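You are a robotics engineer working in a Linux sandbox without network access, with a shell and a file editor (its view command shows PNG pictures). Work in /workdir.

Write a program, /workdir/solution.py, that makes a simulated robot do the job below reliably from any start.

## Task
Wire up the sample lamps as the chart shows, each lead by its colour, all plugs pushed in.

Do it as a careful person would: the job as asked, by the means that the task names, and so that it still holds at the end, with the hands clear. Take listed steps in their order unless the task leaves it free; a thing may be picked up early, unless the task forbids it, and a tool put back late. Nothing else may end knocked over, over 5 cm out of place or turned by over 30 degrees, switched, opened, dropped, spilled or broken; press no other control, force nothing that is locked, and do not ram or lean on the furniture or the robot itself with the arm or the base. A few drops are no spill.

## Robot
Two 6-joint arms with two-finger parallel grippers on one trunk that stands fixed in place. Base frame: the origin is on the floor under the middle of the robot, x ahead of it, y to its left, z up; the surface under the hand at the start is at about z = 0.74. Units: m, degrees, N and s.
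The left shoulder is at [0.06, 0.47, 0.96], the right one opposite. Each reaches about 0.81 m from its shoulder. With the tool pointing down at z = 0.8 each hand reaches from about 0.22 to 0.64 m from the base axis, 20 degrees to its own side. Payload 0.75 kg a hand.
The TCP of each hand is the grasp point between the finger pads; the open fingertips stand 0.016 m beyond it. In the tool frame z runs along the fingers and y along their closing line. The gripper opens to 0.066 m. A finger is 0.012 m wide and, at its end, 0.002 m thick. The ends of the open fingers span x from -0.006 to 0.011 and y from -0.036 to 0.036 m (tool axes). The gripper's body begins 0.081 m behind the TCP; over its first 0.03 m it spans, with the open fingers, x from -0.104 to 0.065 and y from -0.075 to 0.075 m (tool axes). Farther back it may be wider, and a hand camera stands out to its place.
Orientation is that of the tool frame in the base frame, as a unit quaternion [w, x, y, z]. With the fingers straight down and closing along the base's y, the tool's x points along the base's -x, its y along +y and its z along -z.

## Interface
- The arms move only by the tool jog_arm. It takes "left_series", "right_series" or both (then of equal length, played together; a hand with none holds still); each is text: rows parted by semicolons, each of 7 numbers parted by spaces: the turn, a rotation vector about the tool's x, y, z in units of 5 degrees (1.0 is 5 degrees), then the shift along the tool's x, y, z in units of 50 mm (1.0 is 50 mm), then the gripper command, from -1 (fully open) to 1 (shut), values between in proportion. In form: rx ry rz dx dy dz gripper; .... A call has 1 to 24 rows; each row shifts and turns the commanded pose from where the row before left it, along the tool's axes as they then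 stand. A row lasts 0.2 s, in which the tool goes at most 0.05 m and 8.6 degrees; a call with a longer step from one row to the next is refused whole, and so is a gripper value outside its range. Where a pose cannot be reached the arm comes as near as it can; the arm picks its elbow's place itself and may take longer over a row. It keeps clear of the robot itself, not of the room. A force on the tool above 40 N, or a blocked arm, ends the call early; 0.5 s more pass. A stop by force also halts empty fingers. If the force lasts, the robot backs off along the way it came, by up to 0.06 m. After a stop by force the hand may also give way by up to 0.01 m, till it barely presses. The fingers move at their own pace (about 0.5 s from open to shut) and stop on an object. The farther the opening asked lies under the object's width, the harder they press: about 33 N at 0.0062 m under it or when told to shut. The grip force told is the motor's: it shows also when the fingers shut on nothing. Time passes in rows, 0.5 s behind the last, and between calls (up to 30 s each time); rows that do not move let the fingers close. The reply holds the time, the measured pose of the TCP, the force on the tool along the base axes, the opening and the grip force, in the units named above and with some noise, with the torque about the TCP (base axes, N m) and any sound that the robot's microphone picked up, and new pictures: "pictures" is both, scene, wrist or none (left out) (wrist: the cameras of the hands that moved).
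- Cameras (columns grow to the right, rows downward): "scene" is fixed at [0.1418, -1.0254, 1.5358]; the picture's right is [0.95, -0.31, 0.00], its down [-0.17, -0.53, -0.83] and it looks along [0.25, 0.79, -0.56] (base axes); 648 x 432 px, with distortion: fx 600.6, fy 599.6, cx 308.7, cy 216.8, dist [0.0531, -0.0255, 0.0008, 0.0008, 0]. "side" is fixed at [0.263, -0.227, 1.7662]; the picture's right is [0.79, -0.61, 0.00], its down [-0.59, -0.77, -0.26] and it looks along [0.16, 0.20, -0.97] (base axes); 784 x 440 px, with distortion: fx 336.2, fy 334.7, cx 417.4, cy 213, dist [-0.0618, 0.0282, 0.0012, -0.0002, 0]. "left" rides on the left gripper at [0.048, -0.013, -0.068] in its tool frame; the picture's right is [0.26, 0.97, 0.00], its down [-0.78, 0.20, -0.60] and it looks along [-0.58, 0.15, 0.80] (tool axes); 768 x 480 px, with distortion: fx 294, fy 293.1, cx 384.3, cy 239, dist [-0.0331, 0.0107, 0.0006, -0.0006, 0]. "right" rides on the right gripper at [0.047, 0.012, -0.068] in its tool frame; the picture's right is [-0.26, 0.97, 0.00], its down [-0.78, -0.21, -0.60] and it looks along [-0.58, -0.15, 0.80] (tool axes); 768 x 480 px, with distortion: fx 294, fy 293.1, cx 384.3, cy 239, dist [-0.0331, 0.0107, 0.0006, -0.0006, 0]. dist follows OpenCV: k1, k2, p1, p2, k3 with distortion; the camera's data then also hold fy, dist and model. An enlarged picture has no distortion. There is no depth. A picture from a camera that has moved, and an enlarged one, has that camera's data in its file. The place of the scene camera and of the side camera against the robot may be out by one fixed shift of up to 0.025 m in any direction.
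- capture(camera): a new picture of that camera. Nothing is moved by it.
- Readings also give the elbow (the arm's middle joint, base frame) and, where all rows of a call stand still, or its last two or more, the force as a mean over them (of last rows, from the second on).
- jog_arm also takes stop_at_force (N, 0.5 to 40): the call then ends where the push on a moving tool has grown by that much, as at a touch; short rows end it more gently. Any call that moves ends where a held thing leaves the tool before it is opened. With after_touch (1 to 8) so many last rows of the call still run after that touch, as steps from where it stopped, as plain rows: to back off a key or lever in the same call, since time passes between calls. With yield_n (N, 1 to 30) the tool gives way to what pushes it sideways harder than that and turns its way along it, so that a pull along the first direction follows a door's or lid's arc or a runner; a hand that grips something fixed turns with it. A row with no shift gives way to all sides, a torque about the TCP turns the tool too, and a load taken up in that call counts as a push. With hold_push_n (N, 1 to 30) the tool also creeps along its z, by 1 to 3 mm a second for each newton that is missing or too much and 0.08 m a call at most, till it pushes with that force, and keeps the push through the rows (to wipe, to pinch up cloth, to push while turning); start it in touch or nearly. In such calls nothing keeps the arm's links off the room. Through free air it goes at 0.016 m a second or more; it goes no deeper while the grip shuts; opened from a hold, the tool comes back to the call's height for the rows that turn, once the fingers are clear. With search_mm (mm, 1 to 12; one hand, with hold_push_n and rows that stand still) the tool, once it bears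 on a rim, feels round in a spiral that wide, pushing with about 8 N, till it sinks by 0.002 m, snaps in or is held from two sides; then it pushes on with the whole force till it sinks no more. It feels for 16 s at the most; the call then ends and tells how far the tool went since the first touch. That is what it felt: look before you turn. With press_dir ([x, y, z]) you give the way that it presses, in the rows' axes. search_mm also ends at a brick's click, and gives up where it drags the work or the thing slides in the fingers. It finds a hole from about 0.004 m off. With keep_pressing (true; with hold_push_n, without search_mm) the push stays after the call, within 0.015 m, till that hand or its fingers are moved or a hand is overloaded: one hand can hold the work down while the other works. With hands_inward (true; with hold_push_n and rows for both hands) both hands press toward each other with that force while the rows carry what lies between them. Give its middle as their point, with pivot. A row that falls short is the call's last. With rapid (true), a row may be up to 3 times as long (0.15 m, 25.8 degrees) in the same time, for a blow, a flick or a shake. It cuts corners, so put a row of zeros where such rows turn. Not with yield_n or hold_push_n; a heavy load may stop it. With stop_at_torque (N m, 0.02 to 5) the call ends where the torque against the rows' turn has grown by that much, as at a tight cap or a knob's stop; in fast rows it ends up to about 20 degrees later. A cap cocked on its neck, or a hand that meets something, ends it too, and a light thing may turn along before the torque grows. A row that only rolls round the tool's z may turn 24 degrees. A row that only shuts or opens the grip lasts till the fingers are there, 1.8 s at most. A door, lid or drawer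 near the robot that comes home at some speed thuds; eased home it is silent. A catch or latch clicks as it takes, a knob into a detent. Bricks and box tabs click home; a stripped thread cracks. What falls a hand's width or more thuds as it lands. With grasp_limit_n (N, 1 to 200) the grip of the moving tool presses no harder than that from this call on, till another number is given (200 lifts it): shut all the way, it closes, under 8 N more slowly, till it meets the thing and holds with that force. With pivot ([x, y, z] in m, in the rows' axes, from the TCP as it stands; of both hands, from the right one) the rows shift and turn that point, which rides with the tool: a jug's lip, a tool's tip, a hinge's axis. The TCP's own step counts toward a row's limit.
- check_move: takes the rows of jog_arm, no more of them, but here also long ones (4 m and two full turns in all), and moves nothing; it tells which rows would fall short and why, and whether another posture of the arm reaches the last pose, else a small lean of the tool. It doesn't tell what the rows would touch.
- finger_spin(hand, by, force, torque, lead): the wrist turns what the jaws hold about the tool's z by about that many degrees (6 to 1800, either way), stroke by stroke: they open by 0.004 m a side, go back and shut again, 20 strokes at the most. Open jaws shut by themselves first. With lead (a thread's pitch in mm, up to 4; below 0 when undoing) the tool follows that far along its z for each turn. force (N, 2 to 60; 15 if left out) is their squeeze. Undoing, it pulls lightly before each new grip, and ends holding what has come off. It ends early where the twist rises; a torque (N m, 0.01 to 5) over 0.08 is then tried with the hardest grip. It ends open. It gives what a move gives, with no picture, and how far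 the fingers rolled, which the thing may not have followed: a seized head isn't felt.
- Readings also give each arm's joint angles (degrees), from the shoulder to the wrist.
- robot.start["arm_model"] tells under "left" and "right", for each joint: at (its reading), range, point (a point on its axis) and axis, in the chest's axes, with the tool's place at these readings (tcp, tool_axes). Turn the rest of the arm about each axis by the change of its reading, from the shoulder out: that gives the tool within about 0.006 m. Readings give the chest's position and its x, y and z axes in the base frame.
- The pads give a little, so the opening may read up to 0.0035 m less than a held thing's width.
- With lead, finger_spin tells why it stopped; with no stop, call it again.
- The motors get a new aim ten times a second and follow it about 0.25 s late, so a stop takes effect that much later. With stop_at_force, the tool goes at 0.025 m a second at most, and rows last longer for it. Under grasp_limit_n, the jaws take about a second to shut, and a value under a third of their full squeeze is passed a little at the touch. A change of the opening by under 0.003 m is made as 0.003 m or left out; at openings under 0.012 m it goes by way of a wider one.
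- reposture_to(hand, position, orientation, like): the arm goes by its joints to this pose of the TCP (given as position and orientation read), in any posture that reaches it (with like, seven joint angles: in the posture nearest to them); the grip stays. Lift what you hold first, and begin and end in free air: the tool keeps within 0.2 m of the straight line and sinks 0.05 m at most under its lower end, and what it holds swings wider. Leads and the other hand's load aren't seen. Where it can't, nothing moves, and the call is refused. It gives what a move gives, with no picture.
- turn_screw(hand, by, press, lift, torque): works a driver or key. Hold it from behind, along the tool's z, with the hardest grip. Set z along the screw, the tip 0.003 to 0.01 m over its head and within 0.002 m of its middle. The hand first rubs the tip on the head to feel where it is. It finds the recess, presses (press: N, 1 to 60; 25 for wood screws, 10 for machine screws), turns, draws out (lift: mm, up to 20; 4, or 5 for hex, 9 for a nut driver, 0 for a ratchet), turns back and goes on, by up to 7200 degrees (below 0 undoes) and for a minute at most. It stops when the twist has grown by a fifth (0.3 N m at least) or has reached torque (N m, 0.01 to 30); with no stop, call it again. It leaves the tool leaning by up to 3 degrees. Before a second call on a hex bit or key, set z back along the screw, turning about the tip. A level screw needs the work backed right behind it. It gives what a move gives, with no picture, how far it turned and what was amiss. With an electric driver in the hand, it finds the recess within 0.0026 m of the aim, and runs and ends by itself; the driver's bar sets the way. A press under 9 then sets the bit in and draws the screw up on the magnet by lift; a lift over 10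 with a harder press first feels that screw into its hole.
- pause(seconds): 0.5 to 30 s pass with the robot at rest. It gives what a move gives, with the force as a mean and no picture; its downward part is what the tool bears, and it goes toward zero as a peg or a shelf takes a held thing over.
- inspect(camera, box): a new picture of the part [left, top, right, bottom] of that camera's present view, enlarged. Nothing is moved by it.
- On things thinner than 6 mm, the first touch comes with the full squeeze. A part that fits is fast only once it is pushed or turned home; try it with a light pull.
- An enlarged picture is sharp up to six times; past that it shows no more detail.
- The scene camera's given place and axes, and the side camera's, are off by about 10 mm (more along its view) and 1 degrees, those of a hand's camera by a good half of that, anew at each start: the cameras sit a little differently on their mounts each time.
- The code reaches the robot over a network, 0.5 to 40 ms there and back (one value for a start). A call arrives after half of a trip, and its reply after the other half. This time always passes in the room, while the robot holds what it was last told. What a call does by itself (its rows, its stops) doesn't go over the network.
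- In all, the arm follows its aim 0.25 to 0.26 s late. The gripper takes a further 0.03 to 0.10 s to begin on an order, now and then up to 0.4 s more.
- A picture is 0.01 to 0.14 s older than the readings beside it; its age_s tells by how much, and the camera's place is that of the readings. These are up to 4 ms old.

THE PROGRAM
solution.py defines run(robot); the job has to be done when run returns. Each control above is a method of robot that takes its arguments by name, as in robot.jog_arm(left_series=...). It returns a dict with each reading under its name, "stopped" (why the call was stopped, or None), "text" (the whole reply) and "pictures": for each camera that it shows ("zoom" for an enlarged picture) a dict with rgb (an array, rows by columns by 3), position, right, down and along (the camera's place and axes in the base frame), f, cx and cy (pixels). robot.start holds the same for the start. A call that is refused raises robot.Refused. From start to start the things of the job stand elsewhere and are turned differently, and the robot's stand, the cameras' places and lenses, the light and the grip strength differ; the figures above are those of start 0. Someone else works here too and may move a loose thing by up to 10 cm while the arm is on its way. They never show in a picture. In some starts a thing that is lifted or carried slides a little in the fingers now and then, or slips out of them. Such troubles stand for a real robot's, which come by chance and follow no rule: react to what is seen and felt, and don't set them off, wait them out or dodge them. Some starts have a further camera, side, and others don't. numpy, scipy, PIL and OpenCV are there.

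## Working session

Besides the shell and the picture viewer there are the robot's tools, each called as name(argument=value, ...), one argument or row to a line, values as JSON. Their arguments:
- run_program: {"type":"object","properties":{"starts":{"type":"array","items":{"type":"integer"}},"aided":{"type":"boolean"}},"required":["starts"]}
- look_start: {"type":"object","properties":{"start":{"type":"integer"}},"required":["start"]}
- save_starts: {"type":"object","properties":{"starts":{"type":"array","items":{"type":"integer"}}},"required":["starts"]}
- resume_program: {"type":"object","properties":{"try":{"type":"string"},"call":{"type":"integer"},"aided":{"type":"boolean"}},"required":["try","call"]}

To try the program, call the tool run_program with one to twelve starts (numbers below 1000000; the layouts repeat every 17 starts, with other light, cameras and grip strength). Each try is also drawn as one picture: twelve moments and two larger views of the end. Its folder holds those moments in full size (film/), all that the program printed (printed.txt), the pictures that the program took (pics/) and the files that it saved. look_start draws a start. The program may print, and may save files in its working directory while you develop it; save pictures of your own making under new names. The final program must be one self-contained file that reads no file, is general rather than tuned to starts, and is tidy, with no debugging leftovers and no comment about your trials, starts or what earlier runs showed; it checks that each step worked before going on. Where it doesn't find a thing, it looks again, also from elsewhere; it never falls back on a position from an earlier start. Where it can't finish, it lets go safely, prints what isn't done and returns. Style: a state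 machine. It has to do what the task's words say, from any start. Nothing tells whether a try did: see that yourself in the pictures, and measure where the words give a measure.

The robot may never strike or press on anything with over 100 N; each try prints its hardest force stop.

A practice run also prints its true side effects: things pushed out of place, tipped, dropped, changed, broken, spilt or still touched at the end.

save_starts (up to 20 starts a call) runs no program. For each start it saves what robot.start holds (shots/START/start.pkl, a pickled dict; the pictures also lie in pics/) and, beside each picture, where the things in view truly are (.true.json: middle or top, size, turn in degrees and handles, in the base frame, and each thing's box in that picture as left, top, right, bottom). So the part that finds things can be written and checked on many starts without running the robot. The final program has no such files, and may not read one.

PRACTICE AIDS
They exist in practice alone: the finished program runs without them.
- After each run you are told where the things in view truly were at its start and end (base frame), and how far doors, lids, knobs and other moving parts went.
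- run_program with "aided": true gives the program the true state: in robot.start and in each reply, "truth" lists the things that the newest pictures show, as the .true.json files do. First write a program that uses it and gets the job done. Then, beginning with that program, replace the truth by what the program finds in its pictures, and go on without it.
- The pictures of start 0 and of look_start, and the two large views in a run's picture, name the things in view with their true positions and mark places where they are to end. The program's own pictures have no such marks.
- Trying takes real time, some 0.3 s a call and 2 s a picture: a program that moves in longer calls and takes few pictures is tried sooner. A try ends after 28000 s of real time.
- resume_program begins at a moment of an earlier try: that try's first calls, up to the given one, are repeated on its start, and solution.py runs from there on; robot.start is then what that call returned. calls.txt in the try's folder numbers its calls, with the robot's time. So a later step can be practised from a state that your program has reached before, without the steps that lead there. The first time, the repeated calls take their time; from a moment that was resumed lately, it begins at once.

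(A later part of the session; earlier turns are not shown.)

```bash
cd /workdir && cat src/g_hand.py src/h_plan.py
```

```text
class Hand:
    """One arm. Its poses are those of the point between the fingertips, where that truly is."""

    TIP = frame(FINGERTIP)
    FRICTION = np.radians([0.12, 0.15, 0.4, 0.16, 0.21, 0.16])
    FRICTION_BY_LEVER = np.radians([0, 1.8, 0, 0, 0, 0])
    SAG_BY_LEVER = np.radians([0, 3.0, 1.0, 2.8, 1.5, 0])
    STIFFNESS = np.degrees([3.0, 3.0, 5.0, 0.7, 1.5, 0.7])

    def __init__(self, robot, side):
        self.robot, self.side, self.sign = robot, side, 1 if side == 'left' else -1
        self.optics = Optics(robot.start, side)
        self.chain, self.white, self.snapped = self.optics.chain, None, False
        self.read(robot.start)
        self.command, self.grip, self.bias, self.adrift = self.joints, -1.0, np.zeros(6), True

    def read(self, reply):
        w, x, y, z = reply[self.side + '_orientation']
        tcp = frame(reply[self.side + '_position'], Rotation.from_quat([x, y, z, w]).as_matrix())
        self.joints = self.chain.solve(tcp, np.radians(reply[self.side + '_joint angles'])[JOINTS])
        self.opening = reply[self.side + '_finger_gap']
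        self.force = np.array(reply[self.side + '_wrist_force'])
        self.snapped |= 'snap' in str(reply.get('heard'))
        if reply.get('heard') and reply['heard']!='snap': say('HEARD',reply['heard']) #DEV

    @property
    def pose(self):
        return self.pose_at(self.joints)

    @property
    def holds_plug(self):
        return self.grip == 1 and 0.0105 < self.opening < 0.0145

    def pose_at(self, joints):
        return self.optics.base @ self.chain.pose(joints + self.optics.offsets) @ self.TIP

    def joints_for(self, pose, near):
        """The joint angles for a pose that lie nearest to the given ones."""
        tcp = inv(self.optics.base) @ pose @ inv(self.TIP)
        x, y, _ = tcp[:3, 3] - self.chain.points[0]
        joints = self.chain.solve(tcp, np.r_[np.arctan2(-self.sign * y, x), np.radians([20, 110, 0, 40, 20])])
        flipped = self.chain.solve(tcp, joints + [0, 0, 0, np.pi, -2 * joints[4], np.pi])
        both = (np.array([joints, flipped]) - self.optics.offsets + np.pi) % (2 * np.pi) - np.pi
        low, high = self.chain.limits.T
        allowed = [angles for angles in both if np.minimum(angles - low, high - angles).min() > np.radians(2)]
        if not allowed or norm(pose_gap(tcp, self.chain.pose(joints))) > 1e-4:
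            raise Stopped('out of reach')
        return min(allowed, key=lambda angles: norm(angles - near))

    def lead(self, joints, ways):
        """How far the command has to lead the joints, against weight and friction, to turn them in those ways."""
        lever = self.chain.pose_and_jacobian(joints)[1][2]
        return ways * (self.FRICTION + self.FRICTION_BY_LEVER * np.abs(lever)) + self.SAG_BY_LEVER * lever + self.bias

    def send(self, commands, **options):
        """Take the commanded pose through these joint angles."""
        rows, last = [], self.command
        for joints in commands:
            whole = pose_gap(self.chain.pose(joints), self.chain.pose(last))
            parts = int(max(norm(whole[:3]) / 0.045, np.degrees(norm(whole[3:])) / 8)) + 1
            poses = [self.chain.pose(between) for between in np.linspace(last, joints, parts + 1)]
            for step in map(np.matmul, map(inv, poses), poses[1:]):
                row = *np.degrees(turn_vector(step[:3, :3])) / 5, *step[:3, 3] / 0.05, self.grip
                rows.append(' '.join(f'{value:.5f}' for value in row))
            last = joints
        q0=self.joints #DEV
        for first in range(0, len(rows), 24):
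            reply = self.robot.jog_arm(**{self.side + '_series': '; '.join(rows[first:first + 24])}, **options)
            self.read(reply)
            if first+24>=len(rows) or reply['stopped']: NOTES.append(('send',self.side,len(REC.log)-1,q0,self.joints,last,self.bias)) #DEV
            if reply['stopped']:
                self.command, self.adrift = self.joints + self.lead(self.joints, 0), True
                raise Stopped(reply['stopped'])
        self.command = last
        return reply

    def route(self, start, end, pace):
        """Joint angles along a straight line of the fingertips that ends slowly, the wrist's joints turning evenly."""
        here, there = self.pose_at(start)[:3, 3], self.pose_at(end)[:3, 3]
        count = int(1.5 * max(norm(there - here), 0.2 * np.abs(end - start).max()) / pace) + 2
        route = []
        for share in np.sin(np.linspace(0, np.pi / 2, count + 1)[1:-1]):
            joints, place = start + share * (end - start), here + share * (there - here)
            for _ in range(3):
                jacobian = self.chain.pose_and_jacobian(joints + self.optics.offsets)[1]
                joints[:3] += np.linalg.solve(jacobian[:3, :3], place - self.pose_at(joints)[:3, 3])
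            route.append(joints)
        return route + [end]

    def glide(self, *poses, pace):
        """Go through poses at no more than pace (metres a row). Returns what the joints fall short by."""
        route = [self.joints]
        for pose in poses:
            route += self.route(route[-1], self.joints_for(pose, route[-1]), pace)
        commands = [joints + self.lead(joints, np.sign(joints - last)) for last, joints in zip(route, route[1:])]
        self.send(commands + commands[-1:])
        return route[-1] - self.joints

    def move(self, *poses, pace=0.04, within=np.inf):
        """Glide through free air, learn from what is left over, and settle on the last pose."""
        for _ in range(3):
            self.bias = np.clip(self.bias + 0.7 * self.glide(*poses, pace=pace), -0.02, 0.02)
            poses, gap = poses[-1:], pose_gap(poses[-1], self.pose)
            if within<1: say('   gap',gap[:3]*1000,np.degrees(gap[3:]),level=3) #DEV
            if norm(gap * [1, 1, 1, 0.04, 0.04, 0.04]) < within:
                break

    def push(self, pose, axis, force):
        """Aim so far beyond a pose close by that the soft joints bear along an axis with that force.

        The joints' friction counts toward the robot's force limit. Where that would be reached, the elbow and
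        then the shoulder stand still, and the elbow's friction carries a part of the load.
        """
        jacobian = self.chain.pose_and_jacobian(self.joints + self.optics.offsets)[1]
        jacobian[:3] += np.cross(jacobian[3:].T, self.pose[:3, :3] @ FINGERTIP).T
        gap, torques = pose_gap(pose, self.pose), jacobian[:3].T @ axis * force
        weights = np.array([1, 1, 1, 0.02, 0.02, 0.06])
        for shoulder, elbow in (1, 1), (1, 0), (0, 0):
            to_joints = np.linalg.pinv(weights[:, None] * jacobian * [1, shoulder, elbow, 1, 1, 1], 1e-4) * weights
            ways = np.sign(np.round(to_joints @ (gap + np.r_[0.005 * axis, 0, 0, 0]), 9))
            ways[2] -= 0.5 * (1 - elbow) * np.sign(torques[2])
            ways *= force > 0
            friction = (self.lead(self.joints, ways) - self.lead(self.joints, 0)) * self.STIFFNESS
            DBG['pred']=-np.linalg.solve(jacobian.T, torques + friction)[:3] #DEV
            if norm(np.linalg.solve(jacobian.T, torques + friction)[:3]) < 35:
                break
        DBG['free']=elbow+shoulder #DEV
        command = self.joints + to_joints @ gap + self.lead(self.joints, ways) + torques / self.STIFFNESS
        self.send([*np.linspace(self.command, command, 4)[1:], command])

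    def set_opening(self, opening):
        self.grip = float(np.clip(1 - opening / 0.033, -1, 1))
        self.send([self.command])

    def set_posture(self, pose):
        """Go to a pose in free air by the joints, which also makes the commanded pose known."""
        joints = self.joints_for(pose, self.chain.rest)
        tcp = self.chain.pose(joints)
        x, y, z, w = Rotation.from_matrix(tcp[:3, :3]).as_quat().tolist()
        self.read(self.robot.reposture_to(hand=self.side, position=tcp[:3, 3].tolist(), orientation=[w, x, y, z],
                                          like=np.insert(np.degrees(joints), 2, 0).tolist()))
        self.command, self.bias, self.adrift = joints, np.zeros(6), False

    def look(self):
        reply = self.send([self.command], pictures='wrist')
        taken = reply['pictures'][self.side], self.optics, self.joints, self.opening
        return View(*taken) if self.white is None else Sight(*taken, self.white)


HOME, PIN = 0.0135, 0.018
GRIP_PLACE = np.array([-0.002, 0, -0.0025])
INSERTING = (22, 0), (16, 0), (25, 10), (25, 18), (30, 24), (36, 24)
ASIDE = np.array(sorted(np.arange(-0.2, 0.21, 0.02), key=abs))
HAND_HULL = np.array([(x, y, -0.097) for x in np.linspace(-0.107, 0.062, 8) for y in np.linspace(-0.075, 0.075, 7)]
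                     + [(x * (0.005 - 0.3 * z), y * (0.016 - 0.45 * z), z)
                        for x, y, z in product((1, -1), (1, -1), np.linspace(-0.097, 0, 6))])


@dataclass
class Job:
    """Take a plug to a socket or, with no socket, lay it down. Fingers: the hand's pose in the plug's frame."""

    cost: float
    hand: Hand
    plug: Plug
    fingers: np.ndarray
    target: np.ndarray = None
    socket: int = None


def cheapest(jobs):
    return min((job for job in jobs if job and np.isfinite(job.cost)), key=lambda job: job.cost, default=None)


def seat(row, socket, roll=0.0, out=0.0):
    """Pose of a plug that is home in a socket, or that far out."""
    return heading(row.places[socket], row.yaw, roll) @ frame([-HOME - out, 0, 0])


def strain(hand, row, pose):
    """How awkward a pose is for an arm; infinite if it is out of reach or too near the units."""
    hull = carry(pose, HAND_HULL)
    if np.any((row.before(hull) < 0.003) & (hull[:, 2] < row.table + 0.105)):
        return np.inf
    try:
        _, shoulder, _, forearm, wrist, _ = np.degrees(hand.joints_for(pose, hand.chain.rest))
    except Stopped:
        return np.inf
    return (max(shoulder - 47, 0) ** 2 + max(18 - abs(wrist), 0) ** 2) / 100 + max(abs(forearm) - 70, 0) / 30


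def insertions(hands, row, plug, socket):
    """The ways for one hand to take a plug to a socket; rolling the plug about its pin lengthens the reach."""
    for hand, (pitch, roll) in product(hands, INSERTING):
        target, fingers = seat(row, socket, -hand.sign * roll), tool_pose(GRIP_PLACE, 0, pitch)
        cost = strain(hand, row, target @ fingers) + roll / 30 + abs(pitch - 22) / 30
        if np.isfinite(cost):
            yield Job(cost + strain(hand, row, plug.level @ fingers), hand, plug, fingers, target, socket)


def lifting(hand, row, plug):
    """The handiest way for a hand to take a plug only to lay it down elsewhere."""
    jobs = []
    for yaw, pitch, roll in product((0, 10, -10), (30, 15, 0, -20), (0, 15, -15)):
        fingers = tool_pose(GRIP_PLACE, yaw, pitch, roll)
        cost = (abs(yaw) + abs(roll)) / 10 + abs(pitch - 15) / 30
        jobs.append(Job(cost + strain(hand, row, plug.level @ fingers), hand, plug, fingers))
    return cheapest(jobs)


def laying(liftings, row, table, places, taker=None):
    """The best job that lays a plug on a free spot at one of these places along the row, in reach of a taker."""
    jobs = []
    for job, place, out in product(filter(None, liftings), places, (0.11, 0.09, 0.13, 0.07)):
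        spot = heading(row.face[:3, 3], row.yaw) @ frame([-out, place - row.face[1, 3], 0.007 - SOCKET_HEIGHT])
        gaps = np.array([norm(spot[:3, 3] - other.place) for other in table.plugs if other is not job.plug])
        cost = 20 * table.clutter(spot, job.plug.colour) + 3 * np.exp(-(gaps / 0.04) ** 2).sum()
        cost += 15 * norm([place - places[0], out - 0.11]) + strain(job.hand, row, spot @ job.fingers)
        if taker:
            cost += 3 * strain(taker, row, spot @ tool_pose(GRIP_PLACE, 0, 22))
        jobs.append(replace(job, cost=job.cost + cost, target=spot, socket=None))
    return cheapest(jobs)


def delivery(hands, row, table, plug, socket):
    """The job that puts a plug in its socket or, if no hand can, lays it where the socket's hand can take it."""
    job, place = cheapest(insertions(hands, row, plug, socket)), row.places[socket, 1]
    if job and job.cost < 5:
        return job
    taker = max(hands, key=lambda hand: hand.sign * place)
    step = laying([lifting(hand, row, plug) for hand in hands], row, table, place + ASIDE, taker)
    return cheapest([job, step and replace(step, cost=5 + step.cost / 5)])


def clearings(row, sockets, own, others):
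    """The plugs that a lead's cord would sweep over or cover, outermost first, and places for them to go to."""
    ends, starts = row.places[sockets, 1], np.array([plug.place[1] for plug in own])
    middle, moves = (min(*ends, *starts) + max(*ends, *starts)) / 2, []
    for way in 1, -1:
        end, edge, goal = max(way * ends), max(*way * ends, *way * starts), None
        for plug in sorted(others, key=lambda plug: way * plug.place[1]):
            lead = np.mean([other.place[1] for other in others if other.colour == plug.colour])
            bound = goal + 0.035 if goal else max(edge, end + 0.025 * (row.before(plug.place) < 0.075))
            if way * (lead - middle) > 0 and way * plug.place[1] < bound:
                goal = (goal or edge) + 0.05
                moves.insert(0, (plug, way * (goal + np.array([0, -0.01, 0.01, 0.02]))))
    return moves


def lead_jobs(hands, row, table, own, sockets):
    """The jobs for a lead's loose plugs; left goes to left, and one that need not pass the other goes first."""
    own = sorted(own, key=lambda plug: -plug.place[1])
    for plug, socket in zip(own, sockets) if len(own) == len(sockets) else product(own, sockets):
        job, (low, high) = delivery(hands, row, table, plug, socket), sorted([plug.place[1], row.places[socket, 1]])
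        passed = sum(low - 0.02 < other.place[1] < high + 0.02 for other in own if other is not plug)
        if job:
            yield replace(job, cost=0.2 * job.cost + passed + high - low + len(table.lying_on(plug)))


def choose_job(hands, row, table, wanted, empty, failures, moved):
    """The next job. Leads are done one by one, the topmost and least hindered first, and their way is cleared."""
    pinned = {plug.colour for plug in table.plugs if table.lying_on(plug)}
    leads = []
    for colour in sorted({plug.colour for plug in table.plugs} & set(empty.values())):
        own = [plug for plug in table.plugs if plug.colour == colour]
        others = [plug for plug in table.plugs if plug.colour != colour]
        sockets = [socket for socket in wanted if wanted[socket] == colour]
        moves, free = clearings(row, sockets, own, others), [socket for socket in sockets if socket in empty]
        rank = len(moves) + 4 * (colour in pinned) + 2 * abs(len(free) - len(own)) + 8 * len(free) + failures[colour] / 2
        leads.append((rank, colour, own, free, moves))
    DBG['leads']=[(c[:3],r,len(m),'P'*(c in pinned)) for r,c,_,_,m in sorted(leads)] #DEV
    for _, _, own, free, moves in sorted(leads):
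        job = None
        if 0 < len(moves) < 4 and all(plug.colour not in pinned and moved[plug.colour] < 4 for plug, _ in moves):
            job = laying([lifting(hand, row, moves[0][0]) for hand in hands], row, table, moves[0][1])
        job = job or cheapest(lead_jobs(hands, row, table, own, free))
        if job:
            return job
    return None


def clearest_grip(sight, plug, fingers):
    """The fingers, moved along the plug to where they come down on the least of other things."""
    things = np.max(list(sight.shares.values()), 0) * (1 - sight.silhouette(plug.pose))
    sweep = np.array(list(product(np.linspace(-0.007, 0.007, 6), (-0.014, -0.011, 0.011, 0.014), (0, -0.006, -0.012))))
    options = [frame([along, 0, 0]) @ fingers for along in (0, -0.0025, 0.0025, -0.005, 0.005)]
    clutter = [sample(things, sight.project(carry(plug.level @ option, sweep))[None]).mean() for option in options]
    DBG['clutter']=np.array(clutter)*100 #DEV
    return options[np.argmin(clutter + 0.01 * np.arange(len(options)))]
```

```bash
cd /workdir && cat src/i_states.py
```

```text
# Poses of the left hand (x, y, z, yaw, pitch, roll), mirrored for the right; past the survey, x counts from the row.
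SURVEY_POSES = ((0.37, 0.38, 0.92, -10, 0, 0), (0.40, 0.33, 0.87, 20, 45, 0), (0.39, 0.33, 0.89, -40, 15, 0),
                (0.37, 0.24, 0.92, 30, 0, 0), (0.40, 0.22, 0.86, 10, 45, 15), (0.40, 0.15, 0.88, 40, 25, 0),
                (0.37, 0.10, 0.92, -20, 5, 0), (0.41, 0.07, 0.86, 0, 45, -10), (0.40, 0.06, 1.0, 0, 80, 0),
                (0.36, 0.18, 0.97, -10, 30, 0))
PARKED = 0.3, 0.42, 1.0, 0, 10, 0
WATCH_POSES = ((-0.17, 0.22, 1.01, -15, 0, 0), (-0.07, 0.13, 0.9, 0, 12, 0), (-0.17, 0.15, 0.94, 0, -8, 0),
               (-0.07, 0.33, 0.9, 0, 8, 0), (-0.17, 0.36, 0.94, 0, -8, 0), (-0.22, 0.25, 0.94, 0, -20, 0))
INSPECTION_POSES = (-0.06, 0.12, 0.87, 0, 22, 0), (-0.05, 0.31, 0.87, 0, 18, 0)
AIM_SHIFTS = np.array([[0, 0, 0], [0, 0, 0], [0, 0, 2.5], [0, 0, -2.5]]) / 1000
PUSHES = 8, 14, 18, 22, 25, 28, 30, 32, 34, 34, 34, 34
PULLS = 6, 14, 22
MOST_FAILURES = 8


def on_own_side(hand, x, y, z, yaw, pitch, roll):
    return tool_pose([x, hand.sign * y, z], hand.sign * yaw, pitch, hand.sign * roll)


class State(Enum):
    SURVEY = auto()
    LOOK = auto()
    APPROACH = auto()
    GRASP = auto()
    CARRY = auto()
    AIM = auto()
    ENTER = auto()
    PUSH = auto()
    WITHDRAW = auto()
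    RELEASE = auto()
    RECOVER = auto()
    INSPECT = auto()
    FINISH = auto()


class Wiring:
    """The state machine. Each state has a method of its name, which returns the next state."""

    def __init__(self, robot):
        self.robot, self.hands = robot, [Hand(robot, 'left'), Hand(robot, 'right')]
        self.views = [View(robot.start['pictures'][hand.side], hand.optics, hand.joints, hand.opening)
                      for hand in self.hands]
        self.row = self.wanted = self.table = self.job = self.held = None
        self.seated, self.failures, self.moved, self.misses = {}, Counter(), Counter(), Counter()
        self.surveys = self.inspections = 0

    def run(self, state=State.SURVEY):
        steps = 0
        while state is not State.FINISH and steps < 600:
            steps += 1
            snapshot(self,state) #DEV
            try:
                state = getattr(self, state.name.lower())()
            except (Stopped, NotSeen, self.robot.Refused) as trouble:
                say('TROUBLE',state.name,repr(trouble)[:150]) #DEV
                state = self.after_trouble(state)
        self.finish()

    def after_trouble(self, state):
        if state is State.SURVEY:
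            return State.SURVEY if self.surveys < 3 else State.FINISH
        if state in (State.ENTER, State.PUSH):
            return State.RELEASE if self.job.hand.snapped else State.WITHDRAW
        return State.LOOK if state in (State.LOOK, State.INSPECT) else State.RECOVER

    @property
    def empty(self):
        return {socket: colour for socket, colour in self.wanted.items() if socket not in self.seated}

    @property
    def hopeful(self):
        """The empty sockets whose leads have not been given up."""
        return {socket: colour for socket, colour in self.empty.items() if self.failures[colour] < MOST_FAILURES}

    def station(self, hand, pose):
        """Take a hand, open, to a pose that is given from the row."""
        pose = frame([self.row.face[0, 3], 0, 0]) @ on_own_side(hand, *pose)
        if hand.grip > -1 or norm(pose_gap(pose, hand.pose)) > 0.04:
            hand.grip = -1.0
            hand.move(pose)
        if hand.adrift:
            hand.set_posture(pose)

    def survey(self):
        """Picture the row and the chart from many sides; find the arms' errors, the sockets and the wiring."""
        shift = frame(np.array([-0.02, 0, 0.02]) * self.surveys)
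        self.surveys += 1
        for hand in self.hands:
            hand.set_posture(on_own_side(hand, *PARKED))
        for hand in self.hands:
            for pose in SURVEY_POSES:
                hand.move(shift @ on_own_side(hand, *pose))
                self.views.append(hand.look())
            hand.move(on_own_side(hand, *PARKED))
        arms = [hand.optics for hand in self.hands]
        points, certainty = calibrate(self.views, arms)
        self.row = Row(self.views, arms, certainty)
        self.wanted = read_chart(self.views, points, self.row)
        for hand in self.hands:
            hand.white = table_white([view for view in self.views if view.optics is hand.optics], self.row.face)
        NOTES.append(('cal',[a.errors for a in arms],self.row.face,self.row.places,self.wanted,[h.white for h in self.hands])) #DEV
        return State.LOOK

    def look(self):
        """Find the plugs that are still to go in, from other places too if need be, and choose a job."""
        if len(self.seated)>=MAXP or sum(self.failures.values())>MAXF: return State.FINISH #DEV
        if not self.hopeful:
            return State.INSPECT
        self.table = Table(self.row.face, set(self.empty.values()), list(self.seated.values()))
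        begun = {self.wanted[socket] for socket in self.seated} & set(self.hopeful.values())
        for pose in WATCH_POSES:
            for hand in self.hands:
                self.station(hand, pose)
                self.table.add(hand.look())
            missing = begun - {plug.colour for plug in self.table.plugs}
            if not missing and self.choose():
                return State.APPROACH
        self.failures.update(dict.fromkeys(missing, 3))
        say('MISSING',missing) #DEV
        return State.APPROACH if self.choose() else State.INSPECT

    def choose(self):
        self.job = choose_job(self.hands, self.row, self.table, self.wanted, self.hopeful, self.failures, self.moved)
        j=self.job;say(f'look {len(self.table.plugs)}/{len(self.empty)}',*([j.hand.side,j.plug.colour,j.plug.place*1000,round(j.plug.yaw),'->',j.socket,j.target[:2,3]*1000,round(j.cost,1)] if j else []),level=1+(j is not None and j.socket is not None));say('  leads',*[f'{c}{r:g}/{m}{p}' for c,r,m,p in DBG['leads']],level=2) #DEV
        return self.job

    def approach(self):
        """Hover over the plug and fit its pose from close by. If the grip does not suit that, choose anew."""
        job, hand = self.job, self.job.hand
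        self.station(self.hands[hand is self.hands[0]], WATCH_POSES[0])
        hand.set_opening(0.023)
        for _ in range(3):
            hand.move(job.plug.level @ job.fingers @ frame([0, 0, -0.045]), within=0.006)
            sight = hand.look()
            plug = refit_lying(sight, self.row.face, job.plug, self.seated.values())
            moved = norm(pose_gap(plug.level, job.plug.level) * [1, 1, 1, 0.04, 0.04, 0.04])
            self.table.plugs[self.table.plugs.index(job.plug)], job.plug = plug, plug
            say('  hover',round(moved*1000,1),plug.place*1000,np.degrees([np.arcsin(plug.pose[2,0]),np.arctan2(plug.pose[2,1],plug.pose[2,2])]),round(plug.fit,2),level=2) #DEV
            if strain(hand, self.row, plug.level @ job.fingers) > 12:
                say('REPLAN') #DEV
                self.failures[plug.colour] += 1
                self.station(hand, WATCH_POSES[0])
                return State.APPROACH if self.choose() else State.LOOK
            if moved < 0.012:
                job.fingers = clearest_grip(sight, plug, job.fingers)
                return State.GRASP
        raise NotSeen('the plug lying still')

    def grasp(self):
        """Shut the fingers on the plug, after every second failure higher up, and draw it from under any cord."""
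        job, hand = self.job, self.job.hand
        goal = frame([0, 0, 0.003 * (self.failures[job.plug.colour] % 2)]) @ job.plug.level @ job.fingers
        hand.move(goal @ frame([0, 0, -0.015]), pace=0.015, within=0.002)
        hand.glide(goal, pace=0.005)
        gap=pose_gap(goal,hand.pose)[:3]*1000 #DEV
        hand.set_opening(0)
        say('  grip',hand.opening,gap,DBG['clutter'],level=2) #DEV
        if not hand.holds_plug:
            raise NotSeen('the plug alone between the fingers')
        self.held = between_pads(inv(hand.pose) @ job.plug.level)
        x, y, _ = -0.035 * job.plug.pose[:3, 0]
        hand.glide(frame([min(x, 0), y, 0.005]) @ hand.pose, pace=0.012)
        return State.CARRY

    def carry(self):
        """Carry the plug low and well before the row, to just outside its socket or down to the table."""
        job, hand = self.job, self.job.hand
        if job.socket is None:
            goal = job.target @ job.fingers
            goal[2, 3] += max(0, self.row.table + 0.001 - carry(goal @ self.held, np.vstack([BODY, BOOT]))[:, 2].min())
        else:
            goal = job.target @ frame([-0.02, 0, 0]) @ inv(self.held)
        aloft = hand.pose, goal.copy()
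        for pose in aloft:
            pose[0, 3] -= np.clip(0.07 - self.row.before(pose[:3, 3]), 0, 0.03)
            pose[2, 3] = self.row.table + 0.06
        hand.move(*aloft, pace=0.025)
        hand.move(goal, pace=0.012)
        return State.RELEASE if job.socket is None else State.AIM

    def aim(self):
        """See how the plug lies in the fingers, and set its pin right before the socket."""
        job, hand = self.job, self.job.hand
        self.held = refit_held(hand.look(), job.plug.colour, self.held)
        x, _, z = inv(self.held)[:3, 3]
        fits = -0.013 < x < 0.007 and z < 0.003 and np.isfinite(strain(hand, self.row, job.target @ inv(self.held)))
        if not (hand.holds_plug and fits):
            raise NotSeen('the plug well in the fingers')
        hand.move(self.hand_pose(0.013), pace=0.002, within=0.0013)
        return State.ENTER

    def hand_pose(self, out, yaw=0.0):
        """The hand's pose for the held plug that far from home, its nose a little up because pushing tips it down."""
        shift = AIM_SHIFTS[self.misses[self.job.socket] % len(AIM_SHIFTS)]
        pin = frame(shift) @ self.job.target @ frame([PIN - out, 0, 0], turn(np.radians([0, -2, yaw])))
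        return pin @ frame([-PIN, 0, 0]) @ inv(self.held)

    def still_out(self):
        return -(inv(self.job.target) @ self.job.hand.pose @ self.held)[0, 3]

    def enter(self):
        """Ease the pin into the socket."""
        hand = self.job.hand
        hand.snapped = False
        hand.glide(self.hand_pose(0.005), pace=0.0012)
        self.dev('enter') #DEV
        return State.PUSH

    def dev(self,tag): #DEV
        h=self.job.hand;gap=inv(self.job.target)@h.pose@self.held;say('  push',tag,'LEF'[DBG.get('free',2)],gap[:3,3]*1000,np.degrees(turn_vector(gap[:3,:3])),h.force,DBG.get('pred'),h.snapped,level=2) #DEV
    def push(self):
        """Push harder step by step, at last with a wiggle, until the plug snaps home."""
        hand, axis, force = self.job.hand, self.job.target[:3, 0], 0
        for step, firmer in enumerate(PUSHES):
            force = firmer if norm(hand.force) < 33 else force
            hand.push(self.hand_pose(self.still_out() - 0.001, 2 * (-1) ** step * (step > 5)), axis, force)
            self.dev(force) #DEV
            beside_hole, sliding = step > 1 and self.still_out() > 0.0075, self.still_out() < -0.004
            if hand.snapped or beside_hole or sliding:
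                break
        if hand.snapped:
            hand.push(self.hand_pose(self.still_out() - 0.001), axis, min(force, 18))
        if not hand.snapped: say('NO SNAP',self.job.socket,force,round(self.still_out()*1000,1)) #DEV
        hand.push(hand.pose, axis, 0)
        return State.RELEASE if hand.snapped else State.WITHDRAW

    def withdraw(self):
        """Pull on a plug that did not snap. If it stays, it is fast; if not, it is aimed or gripped anew."""
        job, hand = self.job, self.job.hand
        for force in PULLS:
            if hand.holds_plug and self.still_out() < 0.008:
                hand.push(self.hand_pose(self.still_out() + 0.004), -job.target[:3, 0], force)
        hand.push(hand.pose, job.target[:3, 0], 0)
        say('  withdrawn',round(self.still_out()*1000,1),level=2) #DEV
        if hand.holds_plug and abs(self.still_out()) < 0.003:
            return State.RELEASE
        hand.glide(self.hand_pose(max(self.still_out(), 0.02)), pace=0.005)
        self.misses[job.socket] += 1
        return State.CARRY if hand.holds_plug and self.misses[job.socket] % 2 else State.RECOVER

    def release(self):
        """Let go of a plug that is fast in its socket or lies on the table."""
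        job = self.job
        if job.socket is None:
            self.moved[job.plug.colour] += 1
        else:
            self.seated[job.socket] = job.target
        self.let_go(job.hand)
        return State.LOOK

    def let_go(self, hand):
        if hand.grip == 1:
            hand.set_opening(0.023)
        hand.glide(hand.pose @ frame([0, 0, -0.045]), pace=0.015)

    def recover(self):
        """Lay a plug that is still held on a free spot; otherwise let go and look again."""
        job, hand = self.job, self.job.hand
        self.failures[job.plug.colour] += 1
        if hand.holds_plug and job.socket is not None:
            back = replace(job, target=job.plug.level, socket=None)
            self.job = laying([job], self.row, self.table, job.target[1, 3] + ASIDE) or back
            return State.CARRY
        with suppress(Stopped):
            self.let_go(hand)
        return State.LOOK

    def inspect(self):
        """Look at every socket from close by; what is not home there is done again."""
        self.inspections += 1
        sights = []
        for hand in self.hands:
            for pose in INSPECTION_POSES:
                self.station(hand, pose)
                sights.append(hand.look())
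            self.station(hand, WATCH_POSES[0])
        info=[] #DEV
        for socket, colour in self.wanted.items():
            home = self.seated.pop(socket, seat(self.row, socket))
            nearest = sorted(sights, key=lambda sight: norm(sight.eye - home[:3, 3]))[:2]
            if shows_seated(nearest, colour, home):
                self.seated[socket] = home
            info.append(f"{DBG['plug'].change[0]*1000:.1f}/{DBG['plug'].fit:.1f}") #DEV
        say('inspect',*info,level=1+(not self.empty)) #DEV
        return State.LOOK if self.empty and self.inspections < 3 else State.FINISH

    def finish(self):
        """Let go, take the hands clear, and tell what is not done."""
        for hand in self.hands:
            with suppress(Stopped, self.robot.Refused):
                if hand.grip > -1:
                    self.let_go(hand)
                hand.move(on_own_side(hand, *PARKED))
        if self.wanted is None:
            print('Not done: the sockets or the chart could not be made out.')
        elif self.empty:
            print('Not done:', ', '.join(f'{colour} plug in socket {socket + 1} from the left'
                                         for socket, colour in self.empty.items()))
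        else:
            print('All leads are plugged in as the chart shows.')


def run(robot):
    Wiring(robot).run()
```

```bash
cd /workdir && cat src/e_chart.py && sed -n 1,95p src/c_calib.py && cat dev/y6.py dev/ed.py dev/sum.sh dev/ln.sh dev/exp.sh
```

```text
def colour_shares(rgb, light=1.0):
    """How much each pixel is of each lead colour. In rgb a lit background is (1, 1, 1); light is its local level."""
    hue, saturation, value = cv2.split(cv2.cvtColor(np.float32(rgb), cv2.COLOR_RGB2HSV))
    chroma = saturation * value
    shares = {'black': np.clip((0.72 - value / light) / 0.2, 0, 1) * np.clip((0.36 - saturation) / 0.2, 0, 1)}
    for colour, (low, high, least) in HUES.items():
        inside = (hue - low) % 360 < high - low
        shares[colour] = inside * np.clip((saturation - 0.15) / 0.35, 0, 1) * np.clip((chroma - least) / 0.15, 0, 1)
    return shares


def find_board(points, row):
    """Pose of the leaning plane above the row that holds the most points."""
    points = points[(points[:, 2] > TABLE_Z + 0.13) & (norm(points - row.face[:3, 3], axis=1) < 0.7)]
    if len(points) < 8:
        raise NotSeen('the chart')
    random, best = np.random.default_rng(0), np.zeros(len(points), bool)
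    for _ in range(300):
        a, b, c = random.choice(points, 3, replace=False)
        normal = np.cross(b - a, c - a)
        best = max(best, np.abs((points - a) @ normal) < 0.004 * norm(normal), key=np.sum)
    middle = points[best].mean(0)
    normal = np.linalg.svd(points[best] - middle)[2][2]
    normal *= np.sign(normal[0])
    return upright(middle, np.degrees(np.arctan2(normal[1], normal[0])), -np.degrees(np.arcsin(normal[2])))


def read_chart(views, points, row):
    """The lead colour for each socket that gets one. The chart's terminals run in the sockets' order."""
    sheet = Sheet(find_board(points, row), 1.1, 0.45, 0.001)
    chart = mosaic(views, sheet)
    ring = np.abs(radii(0.009, sheet.cell) - 0.0058) < 0.0011
    score = likeness(grey(chart), -blur(ring * 1.0, 1.2))
    terminals = level_line(score, 0.6, 8)
    best = np.sort(np.argsort(-score[terminals[:, 1], terminals[:, 0]])[:len(row.places)])
    if len(best) < len(row.places) or np.sum(score[terminals[:, 1], terminals[:, 0]] > 0.7) > len(row.places):
        raise NotSeen('as many terminals on the chart as sockets')
    wanted = {}
    for socket, (x, y) in enumerate(terminals[best]):
        below = chart[y + 21:y + 31, x - 14:x + 15]
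        shares = colour_shares(below[:, 13:16] / np.median(below, (0, 1)))
        colour = max(shares, key=lambda name: shares[name].mean())
        if shares[colour].mean() > 0.4:
            wanted[socket] = colour
    if set(Counter(wanted.values()).values()) != {2}:
        raise NotSeen('both ends of each wire on the chart')
    return wanted


class Optics:
    """Where an arm's hand and camera truly are, given its errors: of the joints, the camera's mount and the base."""

    SPREAD = np.r_[np.radians([1, 0.5, 0.5, 3, 3, 3]), [0.006] * 3, np.radians([0.6] * 3),
                   [0.006, 0.006, 0.004], np.radians([0.5, 0.5, 0.01])]

    def __init__(self, start, side):
        self.chain = Chain(start, side)
        self.nominal_mount = inv(self.chain.tool) @ camera_pose(start['pictures'][side])
        self.correct(np.zeros(len(self.SPREAD)))

    def correct(self, errors):
        self.errors, self.offsets = errors.copy(), errors[:6].copy()
        self.mount = self.nominal_mount @ twist(errors[6:12])
        shoulder = frame(self.chain.points[0])
        self.base = shoulder @ twist(errors[12:]) @ inv(shoulder)

    def camera(self, joints):
        """Camera pose, and how it shifts and turns with each of the errors."""
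        tcp, by_joint = self.chain.pose_and_jacobian(joints + self.offsets)
        pose = tcp @ self.mount
        by_joint[:3] += np.cross(by_joint[3:].T, pose[:3, 3] - tcp[:3, 3]).T
        by_base = np.eye(6)
        by_base[:3, 3:] = np.cross(np.eye(3), pose[:3, 3] - self.chain.points[0]).T
        return self.base @ pose, np.hstack([by_joint, np.kron(np.eye(2), pose[:3, :3]), by_base])


def all_errors(arms):
    return np.concatenate([arm.errors for arm in arms])


def correct_all(arms, errors, views):
    for arm, part in zip(arms, errors.reshape(len(arms), -1)):
        arm.correct(part)
    for view in views:
        view.locate()


class View:
    """An undistorted picture of a hand's camera, with the joint angles and the opening it was taken at."""

    def __init__(self, picture, optics, joints, opening):
        self.optics, self.joints, self.opening = optics, joints, opening
        self.lens = np.array([[picture['f'], 0, picture['cx']],
                              [0, picture.get('fy', picture['f']), picture['cy']], [0, 0, 1.0]])
        self.rgb = picture['rgb']
        if 'dist' in picture:
            size = self.rgb.shape[1::-1]
            maps = cv2.initUndistortRectifyMap(self.lens, np.array(picture['dist']), None, self.lens, size, cv2.CV_32F)
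            self.rgb = cv2.remap(self.rgb, *maps, cv2.INTER_CUBIC, borderMode=cv2.BORDER_REPLICATE)
        self.locate()

    def locate(self):
        self.pose, self.jacobian = self.optics.camera(self.joints)
        self.eye = self.pose[:3, 3]
        self.tcp = self.pose @ inv(self.optics.mount)

    def project(self, points):
        local = (points - self.eye) @ self.pose[:3, :3] @ self.lens.T
        return local[..., :2] / np.maximum(local[..., 2:], 1e-3)

    def directions(self, pixels):
        """Image coordinates at unit depth."""
        return (np.asarray(pixels) - self.lens[:2, 2]) / self.lens.diagonal()[:2]

    def free(self, margin=0.002, fingers=(1, -1)):
        """Mask of the pixels that no finger hides."""
        mask = np.ones(self.rgb.shape[:2], np.uint8)
        for sign in fingers:
            corners = (FINGER + [0, self.opening / 2, 0]) * [1, sign, 1]
            corners = (corners[:, None] + margin * np.vstack([np.eye(3), -np.eye(3)])).reshape(-1, 3)
            cv2.fillConvexPoly(mask, cv2.convexHull(np.int32(self.project(carry(self.tcp, corners)))), 0)
        return mask

    def on_sheet(self, sheet, image):
        """An image of this view, redrawn on a flat sheet in the room."""
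        steps = sheet.pose[:3, :2] * -sheet.cell
        to_pixels = self.lens @ self.pose[:3, :3].T @ np.c_[steps, sheet.place([0, 0]) - self.eye]
        drawn = cv2.warpPerspective(image, to_pixels, sheet.size, flags=cv2.INTER_LINEAR | cv2.WARP_INVERSE_MAP)
        columns, rows = np.arange(sheet.size[0]), np.arange(sheet.size[1])[:, None]
        drawn[to_pixels[2, 0] * columns + to_pixels[2, 1] * rows + to_pixels[2, 2] < 0.01] = 0
        return drawn

    def detail(self, sheet):
        """Pixels to the metre with which each cell of a sheet is seen; zero where it is not."""
        rays = sheet.places() - self.eye
        facing = np.abs(rays @ sheet.pose[:3, 2]) / norm(rays, axis=2) ** 2
        return self.on_sheet(sheet, cv2.erode(self.free(), np.ones((5, 5)), borderValue=0)) * facing * self.lens[0, 0]


class Sheet:
    """A gridded rectangle in the room, about its pose: x points to its left, y to its top."""

# y6.py RUN:call:x:y[:half] ... crops about a table point
exec(open('/workdir/dev/lib.py').read())
ims=[]
for a in sys.argv[1:]:
    r,c,x,y,*h=a.split(':');log,notes,row,wanted,sight,lines=replay(r);s=sight(int(c))
    P=np.array([float(x)/1000,float(y)/1000,0.747]);u=s.project(P);k=int(float((h or [60])[0])/1000*s.lens[0,0]/((P-s.eye)@s.pose[:3,2]))
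    im=cv2.getRectSubPix(s.rgb,(2*k,2*k),tuple(map(float,u)))[::-1,::-1];im=cv2.resize(im,(300,300),interpolation=cv2.INTER_CUBIC)
    cv2.putText(im,r[-3:]+':'+c,(3,14),0,0.5,(255,255,0),1);ims.append(im)
mont(ims,'m1.png',min(5,len(ims)))
def sub(path,a,b,new):
    s=open(path).read();i=s.index(a);j=s.index(b,i) if b else len(s)
    open(path,'w').write(s[:i]+new+s[j:])
def rep(path,a,b):
    s=open(path).read();assert s.count(a)==1,(path,a,s.count(a));open(path,'w').write(s.replace(a,b))
A,C,D,E,F,G,H,I=['/workdir/src/'+n+'.py' for n in 'a_base c_calib d_row e_chart f_plug g_hand h_plan i_states'.split()]
#!/bin/bash
for d in /workdir/runs/$1*; do echo "== $(basename $d) $(grep -E ' look .*->' $d/lines.txt | awk '{c=substr($5,1,2); if ($0 ~ /-> None/) c="(" c ")"; printf "%s ", c}')"; grep -E 'TROUBLE|NO SNAP|HEARD|REPLAN|MISSING' $d/lines.txt | sed 's/stopped in row \([0-9]*\) ([a-z]* hand): the force on the tool passed its limit at/r\1/; s/(the readings.*//; s/TROUBLE //; s/NotSeen//; s/  */ /g; s/\[ /[/g' | cut -c1-65 | paste -sd' ' | cut -c1-700; done
#!/bin/bash
# ln.sh RUN from to
awk -F'[][]' -v a=$2 -v b=$3 '$2>=a && $2<=b' /workdir/runs/$1*/lines.txt | grep -v ' gap ' | sed 's/stopped in row \([0-9]*\) ([a-z]* hand): the force on the tool passed its limit at/r\1/; s/(the readings.*//; s/  */ /g; s/\[ /[/g' | cut -c1-120
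#!/bin/bash
# exp.sh RUN CALL file [extra]
cd /workdir; bash dev/build.sh dev "RESUME=('$1',$2);$4" >/dev/null; cat dev/$3 >> solution.py
```

```bash
cd /workdir && cat dev/harness.py dev/lib.py dev/y5.py dev/build.sh; bash dev/sum.sh 031
```

```text
# ---- development harness ----
import pickle as _pickle, time as _time
np.set_printoptions(precision=1, suppress=True, linewidth=200)
DEFAULTS={};NOTES=[];DBG={};LINES=[]
def say(*a,level=1):
    t=f'[{len(REC.log)-1}] '+' '.join(str(x) for x in a);LINES.append(t)
    if level<=VERB: print(t)
class _Rec:
    def __init__(s,robot):
        s._r=robot;s.start=robot.start;s.Refused=robot.Refused;s.log=[('start',{},s._slim(robot.start))]
    def _slim(s,r):
        r=dict(r);P={}
        for k,p in (r.get('pictures') or {}).items():
            p=dict(p);p['png']=cv2.imencode('.png',p.pop('rgb'))[1];P[k]=p
        r['pictures']=P;return r
    def __getattr__(s,n):
        f=getattr(s._r,n)
        def g(**kw):
            r=f(**kw);s.log.append((n,kw,s._slim(r)));return r
        return g
import io as _io
SNAPS={};RESUME=None;EXPERIMENT=None
class _P(_pickle.Pickler):
    def persistent_id(s,o):
        if o is REC: return 'robot'
        if isinstance(o,View) or (isinstance(o,np.ndarray) and o.size>100000): return 'view'
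        if isinstance(o,type) and o.__name__ in globals() and o is globals()[o.__name__] and o.__module__==__name__: return 'class '+o.__name__
class _U(_pickle.Unpickler):
    def persistent_load(s,i): return REC if i=='robot' else None if i=='view' else globals()[i.split()[1]]
def snapshot(w,state):
    b=_io.BytesIO();_P(b).dump((w.__dict__,state.name));SNAPS.setdefault(len(REC.log)-1,b.getvalue())
_run=run
def run(robot):
    global REC
    REC=_Rec(robot);t=_time.process_time()
    try:
        if RESUME:
            d='/workdir/runs/'+RESUME[0];log,notes=_pickle.load(open(d+'/log.pkl','rb'))
            REC.log=[log[0]]+[(n,{},{**r,'pictures':{}}) for n,kw,r in log[1:RESUME[1]+1]];NOTES.extend(n for n in notes if n[0]=='cal')
            fields,state=_U(_io.BytesIO(_pickle.load(open(d+'/snaps.pkl','rb'))[RESUME[1]])).load()
            w=Wiring.__new__(Wiring);w.__dict__.update(DEFAULTS,**fields)
            EXPERIMENT(w) if EXPERIMENT else w.run(State[state])
        else: _run(REC)
    finally:
        _pickle.dump(SNAPS,open('snaps.pkl','wb'))
        _pickle.dump((REC.log,NOTES),open('log.pkl','wb'));open('lines.txt','w').write('\n'.join(LINES)+'\n')
        print('calls',len(REC.log),'time',REC.log[-1][2].get('time_s'),'cpu',round(_time.process_time()-t))
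import glob,pickle,sys,time,json,os
for f in sorted(glob.glob('/workdir/src/[a-i]_*.py')): exec(compile(open(f).read(),f,'exec'))
np.set_printoptions(precision=2,suppress=True,linewidth=200)
DBG={}
def pic(p):
    p=dict(p);p['rgb']=cv2.imdecode(p['png'],1);return p
def joints_of(chain,r,side):
    w,x,y,z=r[side+'_orientation']
    return chain.solve(frame(r[side+'_position'],Rotation.from_quat([x,y,z,w]).as_matrix()),np.radians(r[side+'_joint angles'])[JOINTS])
def load(run,start_pics=True):
    log,notes=pickle.load(open(run+'/log.pkl','rb'));S=log[0][2]
    arms=[Optics(S,s) for s in ('left','right')];V=[]
    for n,kw,r in log[0 if start_pics else 1:]:
        for a,s in zip(arms,('left','right')):
            if s in r['pictures']: V.append(View(pic(r['pictures'][s]),a,joints_of(a.chain,r,s),r[s+'_finger_gap']))
    return log,arms,V
def cached(run):
    log,arms,V=load(run);E,pts=pickle.load(open(run+'/cal.pkl','rb'))
    for a,e in zip(arms,E): a.correct(e)
    for v in V: v.locate()
    return arms,V,pts
RUNS=sorted(glob.glob('/workdir/runs/01[0-2]_*'))
def mont(ims,out,cols=2):
    H=max(i.shape[0] for i in ims);W=max(i.shape[1] for i in ims);rows=(len(ims)+cols-1)//cols
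    M=np.zeros((H*rows,W*cols,3),np.uint8)
    for k,i in enumerate(ims):
        if i.ndim==2: i=np.dstack([i]*3)
        M[k//cols*H:k//cols*H+i.shape[0],k%cols*W:k%cols*W+i.shape[1]]=np.clip(i,0,255)[...,::-1]
    cv2.imwrite('/workdir/v/'+out,M)
def to_sight(v,white):
    p=dict(rgb=v.rgb,f=v.lens[0,0],fy=v.lens[1,1],cx=v.lens[0,2],cy=v.lens[1,2]);return Sight(p,v.optics,v.joints,v.opening,white)
def draw(s,plugs,im=None):
    im=s.rgb.copy() if im is None else im
    for p in plugs:
        P=s.outline(p.pose)[0]
        for u in s.project(carry(p.pose,P)): cv2.circle(im,tuple(np.int32(np.round(u))),0,(255,255,255),-1)
    return im
def truth(k):
    T={}
    for c in ('scene','left','right','side'):
        for t in json.load(open(f'/workdir/shots/{k}/pics/000_{c}.true.json'))['things']:
            if 'plug' in t['name']: T[tuple(t['centre'])]=t
    return list(T.values())
def replay(name):
    run=glob.glob('/workdir/runs/'+name+'*')[0];log,notes=pickle.load(open(run+'/log.pkl','rb'))
    _,errs,face,places,wanted,white=[n for n in notes if n[0]=='cal'][0];arms={}
    for s,e,w in zip(('left','right'),errs,white):
        a=arms[s]=Optics(log[0][2],s);a.correct(e);a.white=w
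    def sight(i):
        while not log[i][2]['pictures']: i-=1
        r=log[i][2];s=list(r['pictures'])[0];a=arms[s]
        return Sight(pic(r['pictures'][s]),a,joints_of(a.chain,r,s),r[s+'_finger_gap'],a.white)
    row=Row.__new__(Row);row.face,row.places=face,places
    return log,notes,row,wanted,sight,open(run+'/lines.txt').read().split('\n')
# planner on recorded looks: y5.py RUN[:n-th look] ...
exec(open('/workdir/dev/lib.py').read())
ims=[]
for a in sys.argv[1:]:
    r,k=(a+':0').split(':')[:2];log,notes,row,wanted,sight,lines=replay(r);t0=time.time()
    L=[l for l in lines if ' look ' in l];i=int(L[int(k)][1:L[int(k)].index(']')])
    class R: start={**log[0][2]}
    hands=[Hand(R,s) for s in ('left','right')];S=[]
    for h in hands:
        j=i
        while h.side not in log[j][2]['pictures']: j-=1
        S.append(sight(j));h.optics=S[-1].optics
    T=Table(row.face,set(wanted.values()),[])
    for s in S: T.add(s)
    j=choose_job(hands,row,T,wanted,wanted,Counter(),Counter())
    print(a,len(T.plugs),[(p.colour[:3],T.lying_on(p)) for p in T.plugs if T.lying_on(p)],*[f'{c}{r:g}/{m}{p}' for c,r,m,p in DBG['leads']],'=>',j.plug.colour,j.socket,j.target[:2,3],round(time.time()-t0,1))
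    im=np.ascontiguousarray(np.uint8(mosaic(S,T.sheet)))
    for p in T.plugs:
        for u in T.sheet.cells(T.follow(p.colour,p.level,0.12)): cv2.circle(im,tuple(np.int32(u)),1,(255,255,255),-1)
    ims.append(cv2.resize(im[:250,120:-50],None,fx=0.7,fy=0.7,interpolation=cv2.INTER_AREA))
mont(ims,'m1.png',2)
#!/bin/bash
# build.sh dev "VERB=1;MAXP=14;MAXF=9"  |  build.sh final
cd /workdir
if [ "$1" = final ]; then cat src/[a-z]_*.py | grep -v '#DEV' > solution.py
else (cat src/[a-z]_*.py dev/harness.py; echo "VERB=0;MAXP=14;MAXF=99"; echo "$2") > solution.py; fi
python3 -m py_compile solution.py && wc -l solution.py
== 031_start153 or or bl bl pu pu (ye) (ye) gr gr bl bl ye ye re re 
[237] PUSH Stopped('r4 40 N 
== 031_start155 or or (bl) re re pu pu 

== 031_start159 (or) (or) bl bl or or re re 
[119] PUSH Stopped('r4 40 N 
== 031_start161 (or) (or) bl bl or or re re pu pu ye ye gr gr bl bl bl 
[422] AIM ('the plug well in the fingers')
== 031_start166 pu (bl) pu (bl) or or bl bl (ye) (ye) gr bl bl gr gr ye ye re 
[276] AIM ('the plug well in the fingers') [440] MISSING set() [503] MISSING {'red'} [535] MISSING {'red'}
== 031_start168 or or bl bl bl bl (ye) (ye) gr gr bl bl (pu) ye ye re re pu pu (or) (or) (or) (or) (or) (or) (or) (or) 
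[92] PUSH Stopped('r3 40 N  [127] HEARD pop [140] PUSH Stopped('r4 40 N  [145] AIM ('the plug well in the fingers') [176] PUSH Stopped('r4 42 N  [206] PUSH Stopped('r4 40 N  [507] APPROACH ('the plug lying still') [518] APPROACH ('the plug lying still') [529] APPROACH ('the plug lying still') [540] APPROACH ('the plug lying still') [551] APPROACH ('the plug lying still') [562] APPROACH ('the plug lying still') [573] APPROACH ('the plug lying still') [584] APPROACH ('the plug lying still')
```

```bash
cd /workdir && bash dev/ln.sh 031_start166 380 540 | grep -vE 'push|held' | head -50; python3 dev/y6.py 031_start166:418:484:29:70 031_start166:420:484:29:70 031_start166:422:484:29:70 031_start166:424:484:29:70 031_start166:426:484:29:70 031_start166:428:484:29:70 031_start166:438:484:29:70 031_start166:440:484:29:70
```

```text
[397] look 1/3 right yellow [444.4 -426.9 747.1] -77 -> 10 [552.3 -243.7] 0.2
[397] leads yel8/0
[400] hover 1.6 [444. -428.1 746.7] [-2.9 2.1] 0.97
[403] grip 0.0128 [0.1 0.3 0.3] [3.5 5.3 2.5 6.8 2.2]
[420] look 0/2
[420] leads
[424] look 0/2
[424] leads
[428] look 0/2
[428] leads
[432] look 0/2
[432] leads
[436] look 0/2
[436] leads
[440] look 0/2
[440] leads
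[440] MISSING set()
[440] look 0/2
[440] leads
[450] inspect -0.0/1.0 -0.7/1.0 -0.7/1.0 0.0/0.0 -0.8/0.8 -0.1/1.0 0.0/0.0 0.0/1.0 -0.4/1.0 0.1/1.0 -0.2/1.0 0.2/0.9 0.4
[452] look 0/2
[452] leads
[456] look 1/2 right red [515.4 -14.8 747.1] 29 -> 6 [552.4 -51.9] 0.4
[456] leads red18/0
[460] hover 1.1 [516.4 -14.6 746.9] [-0.6 0.4] 1.0
[463] grip 0.0128 [0.6 -0.1 0.1] [40.9 42.1 40.1 42.5 38.6]
[503] MISSING {'red'}
[503] look 0/1
[503] leads
[513] inspect 0.1/1.0 -0.6/1.0 -0.8/1.0 0.0/0.0 -0.9/0.8 -0.5/1.0 -0.7/1.0 -0.0/1.0 -0.8/1.0 0.0/1.0 -0.3/1.0 0.4/0.9 0.
[535] MISSING {'red'}
[535] look 0/1
[535] leads
```

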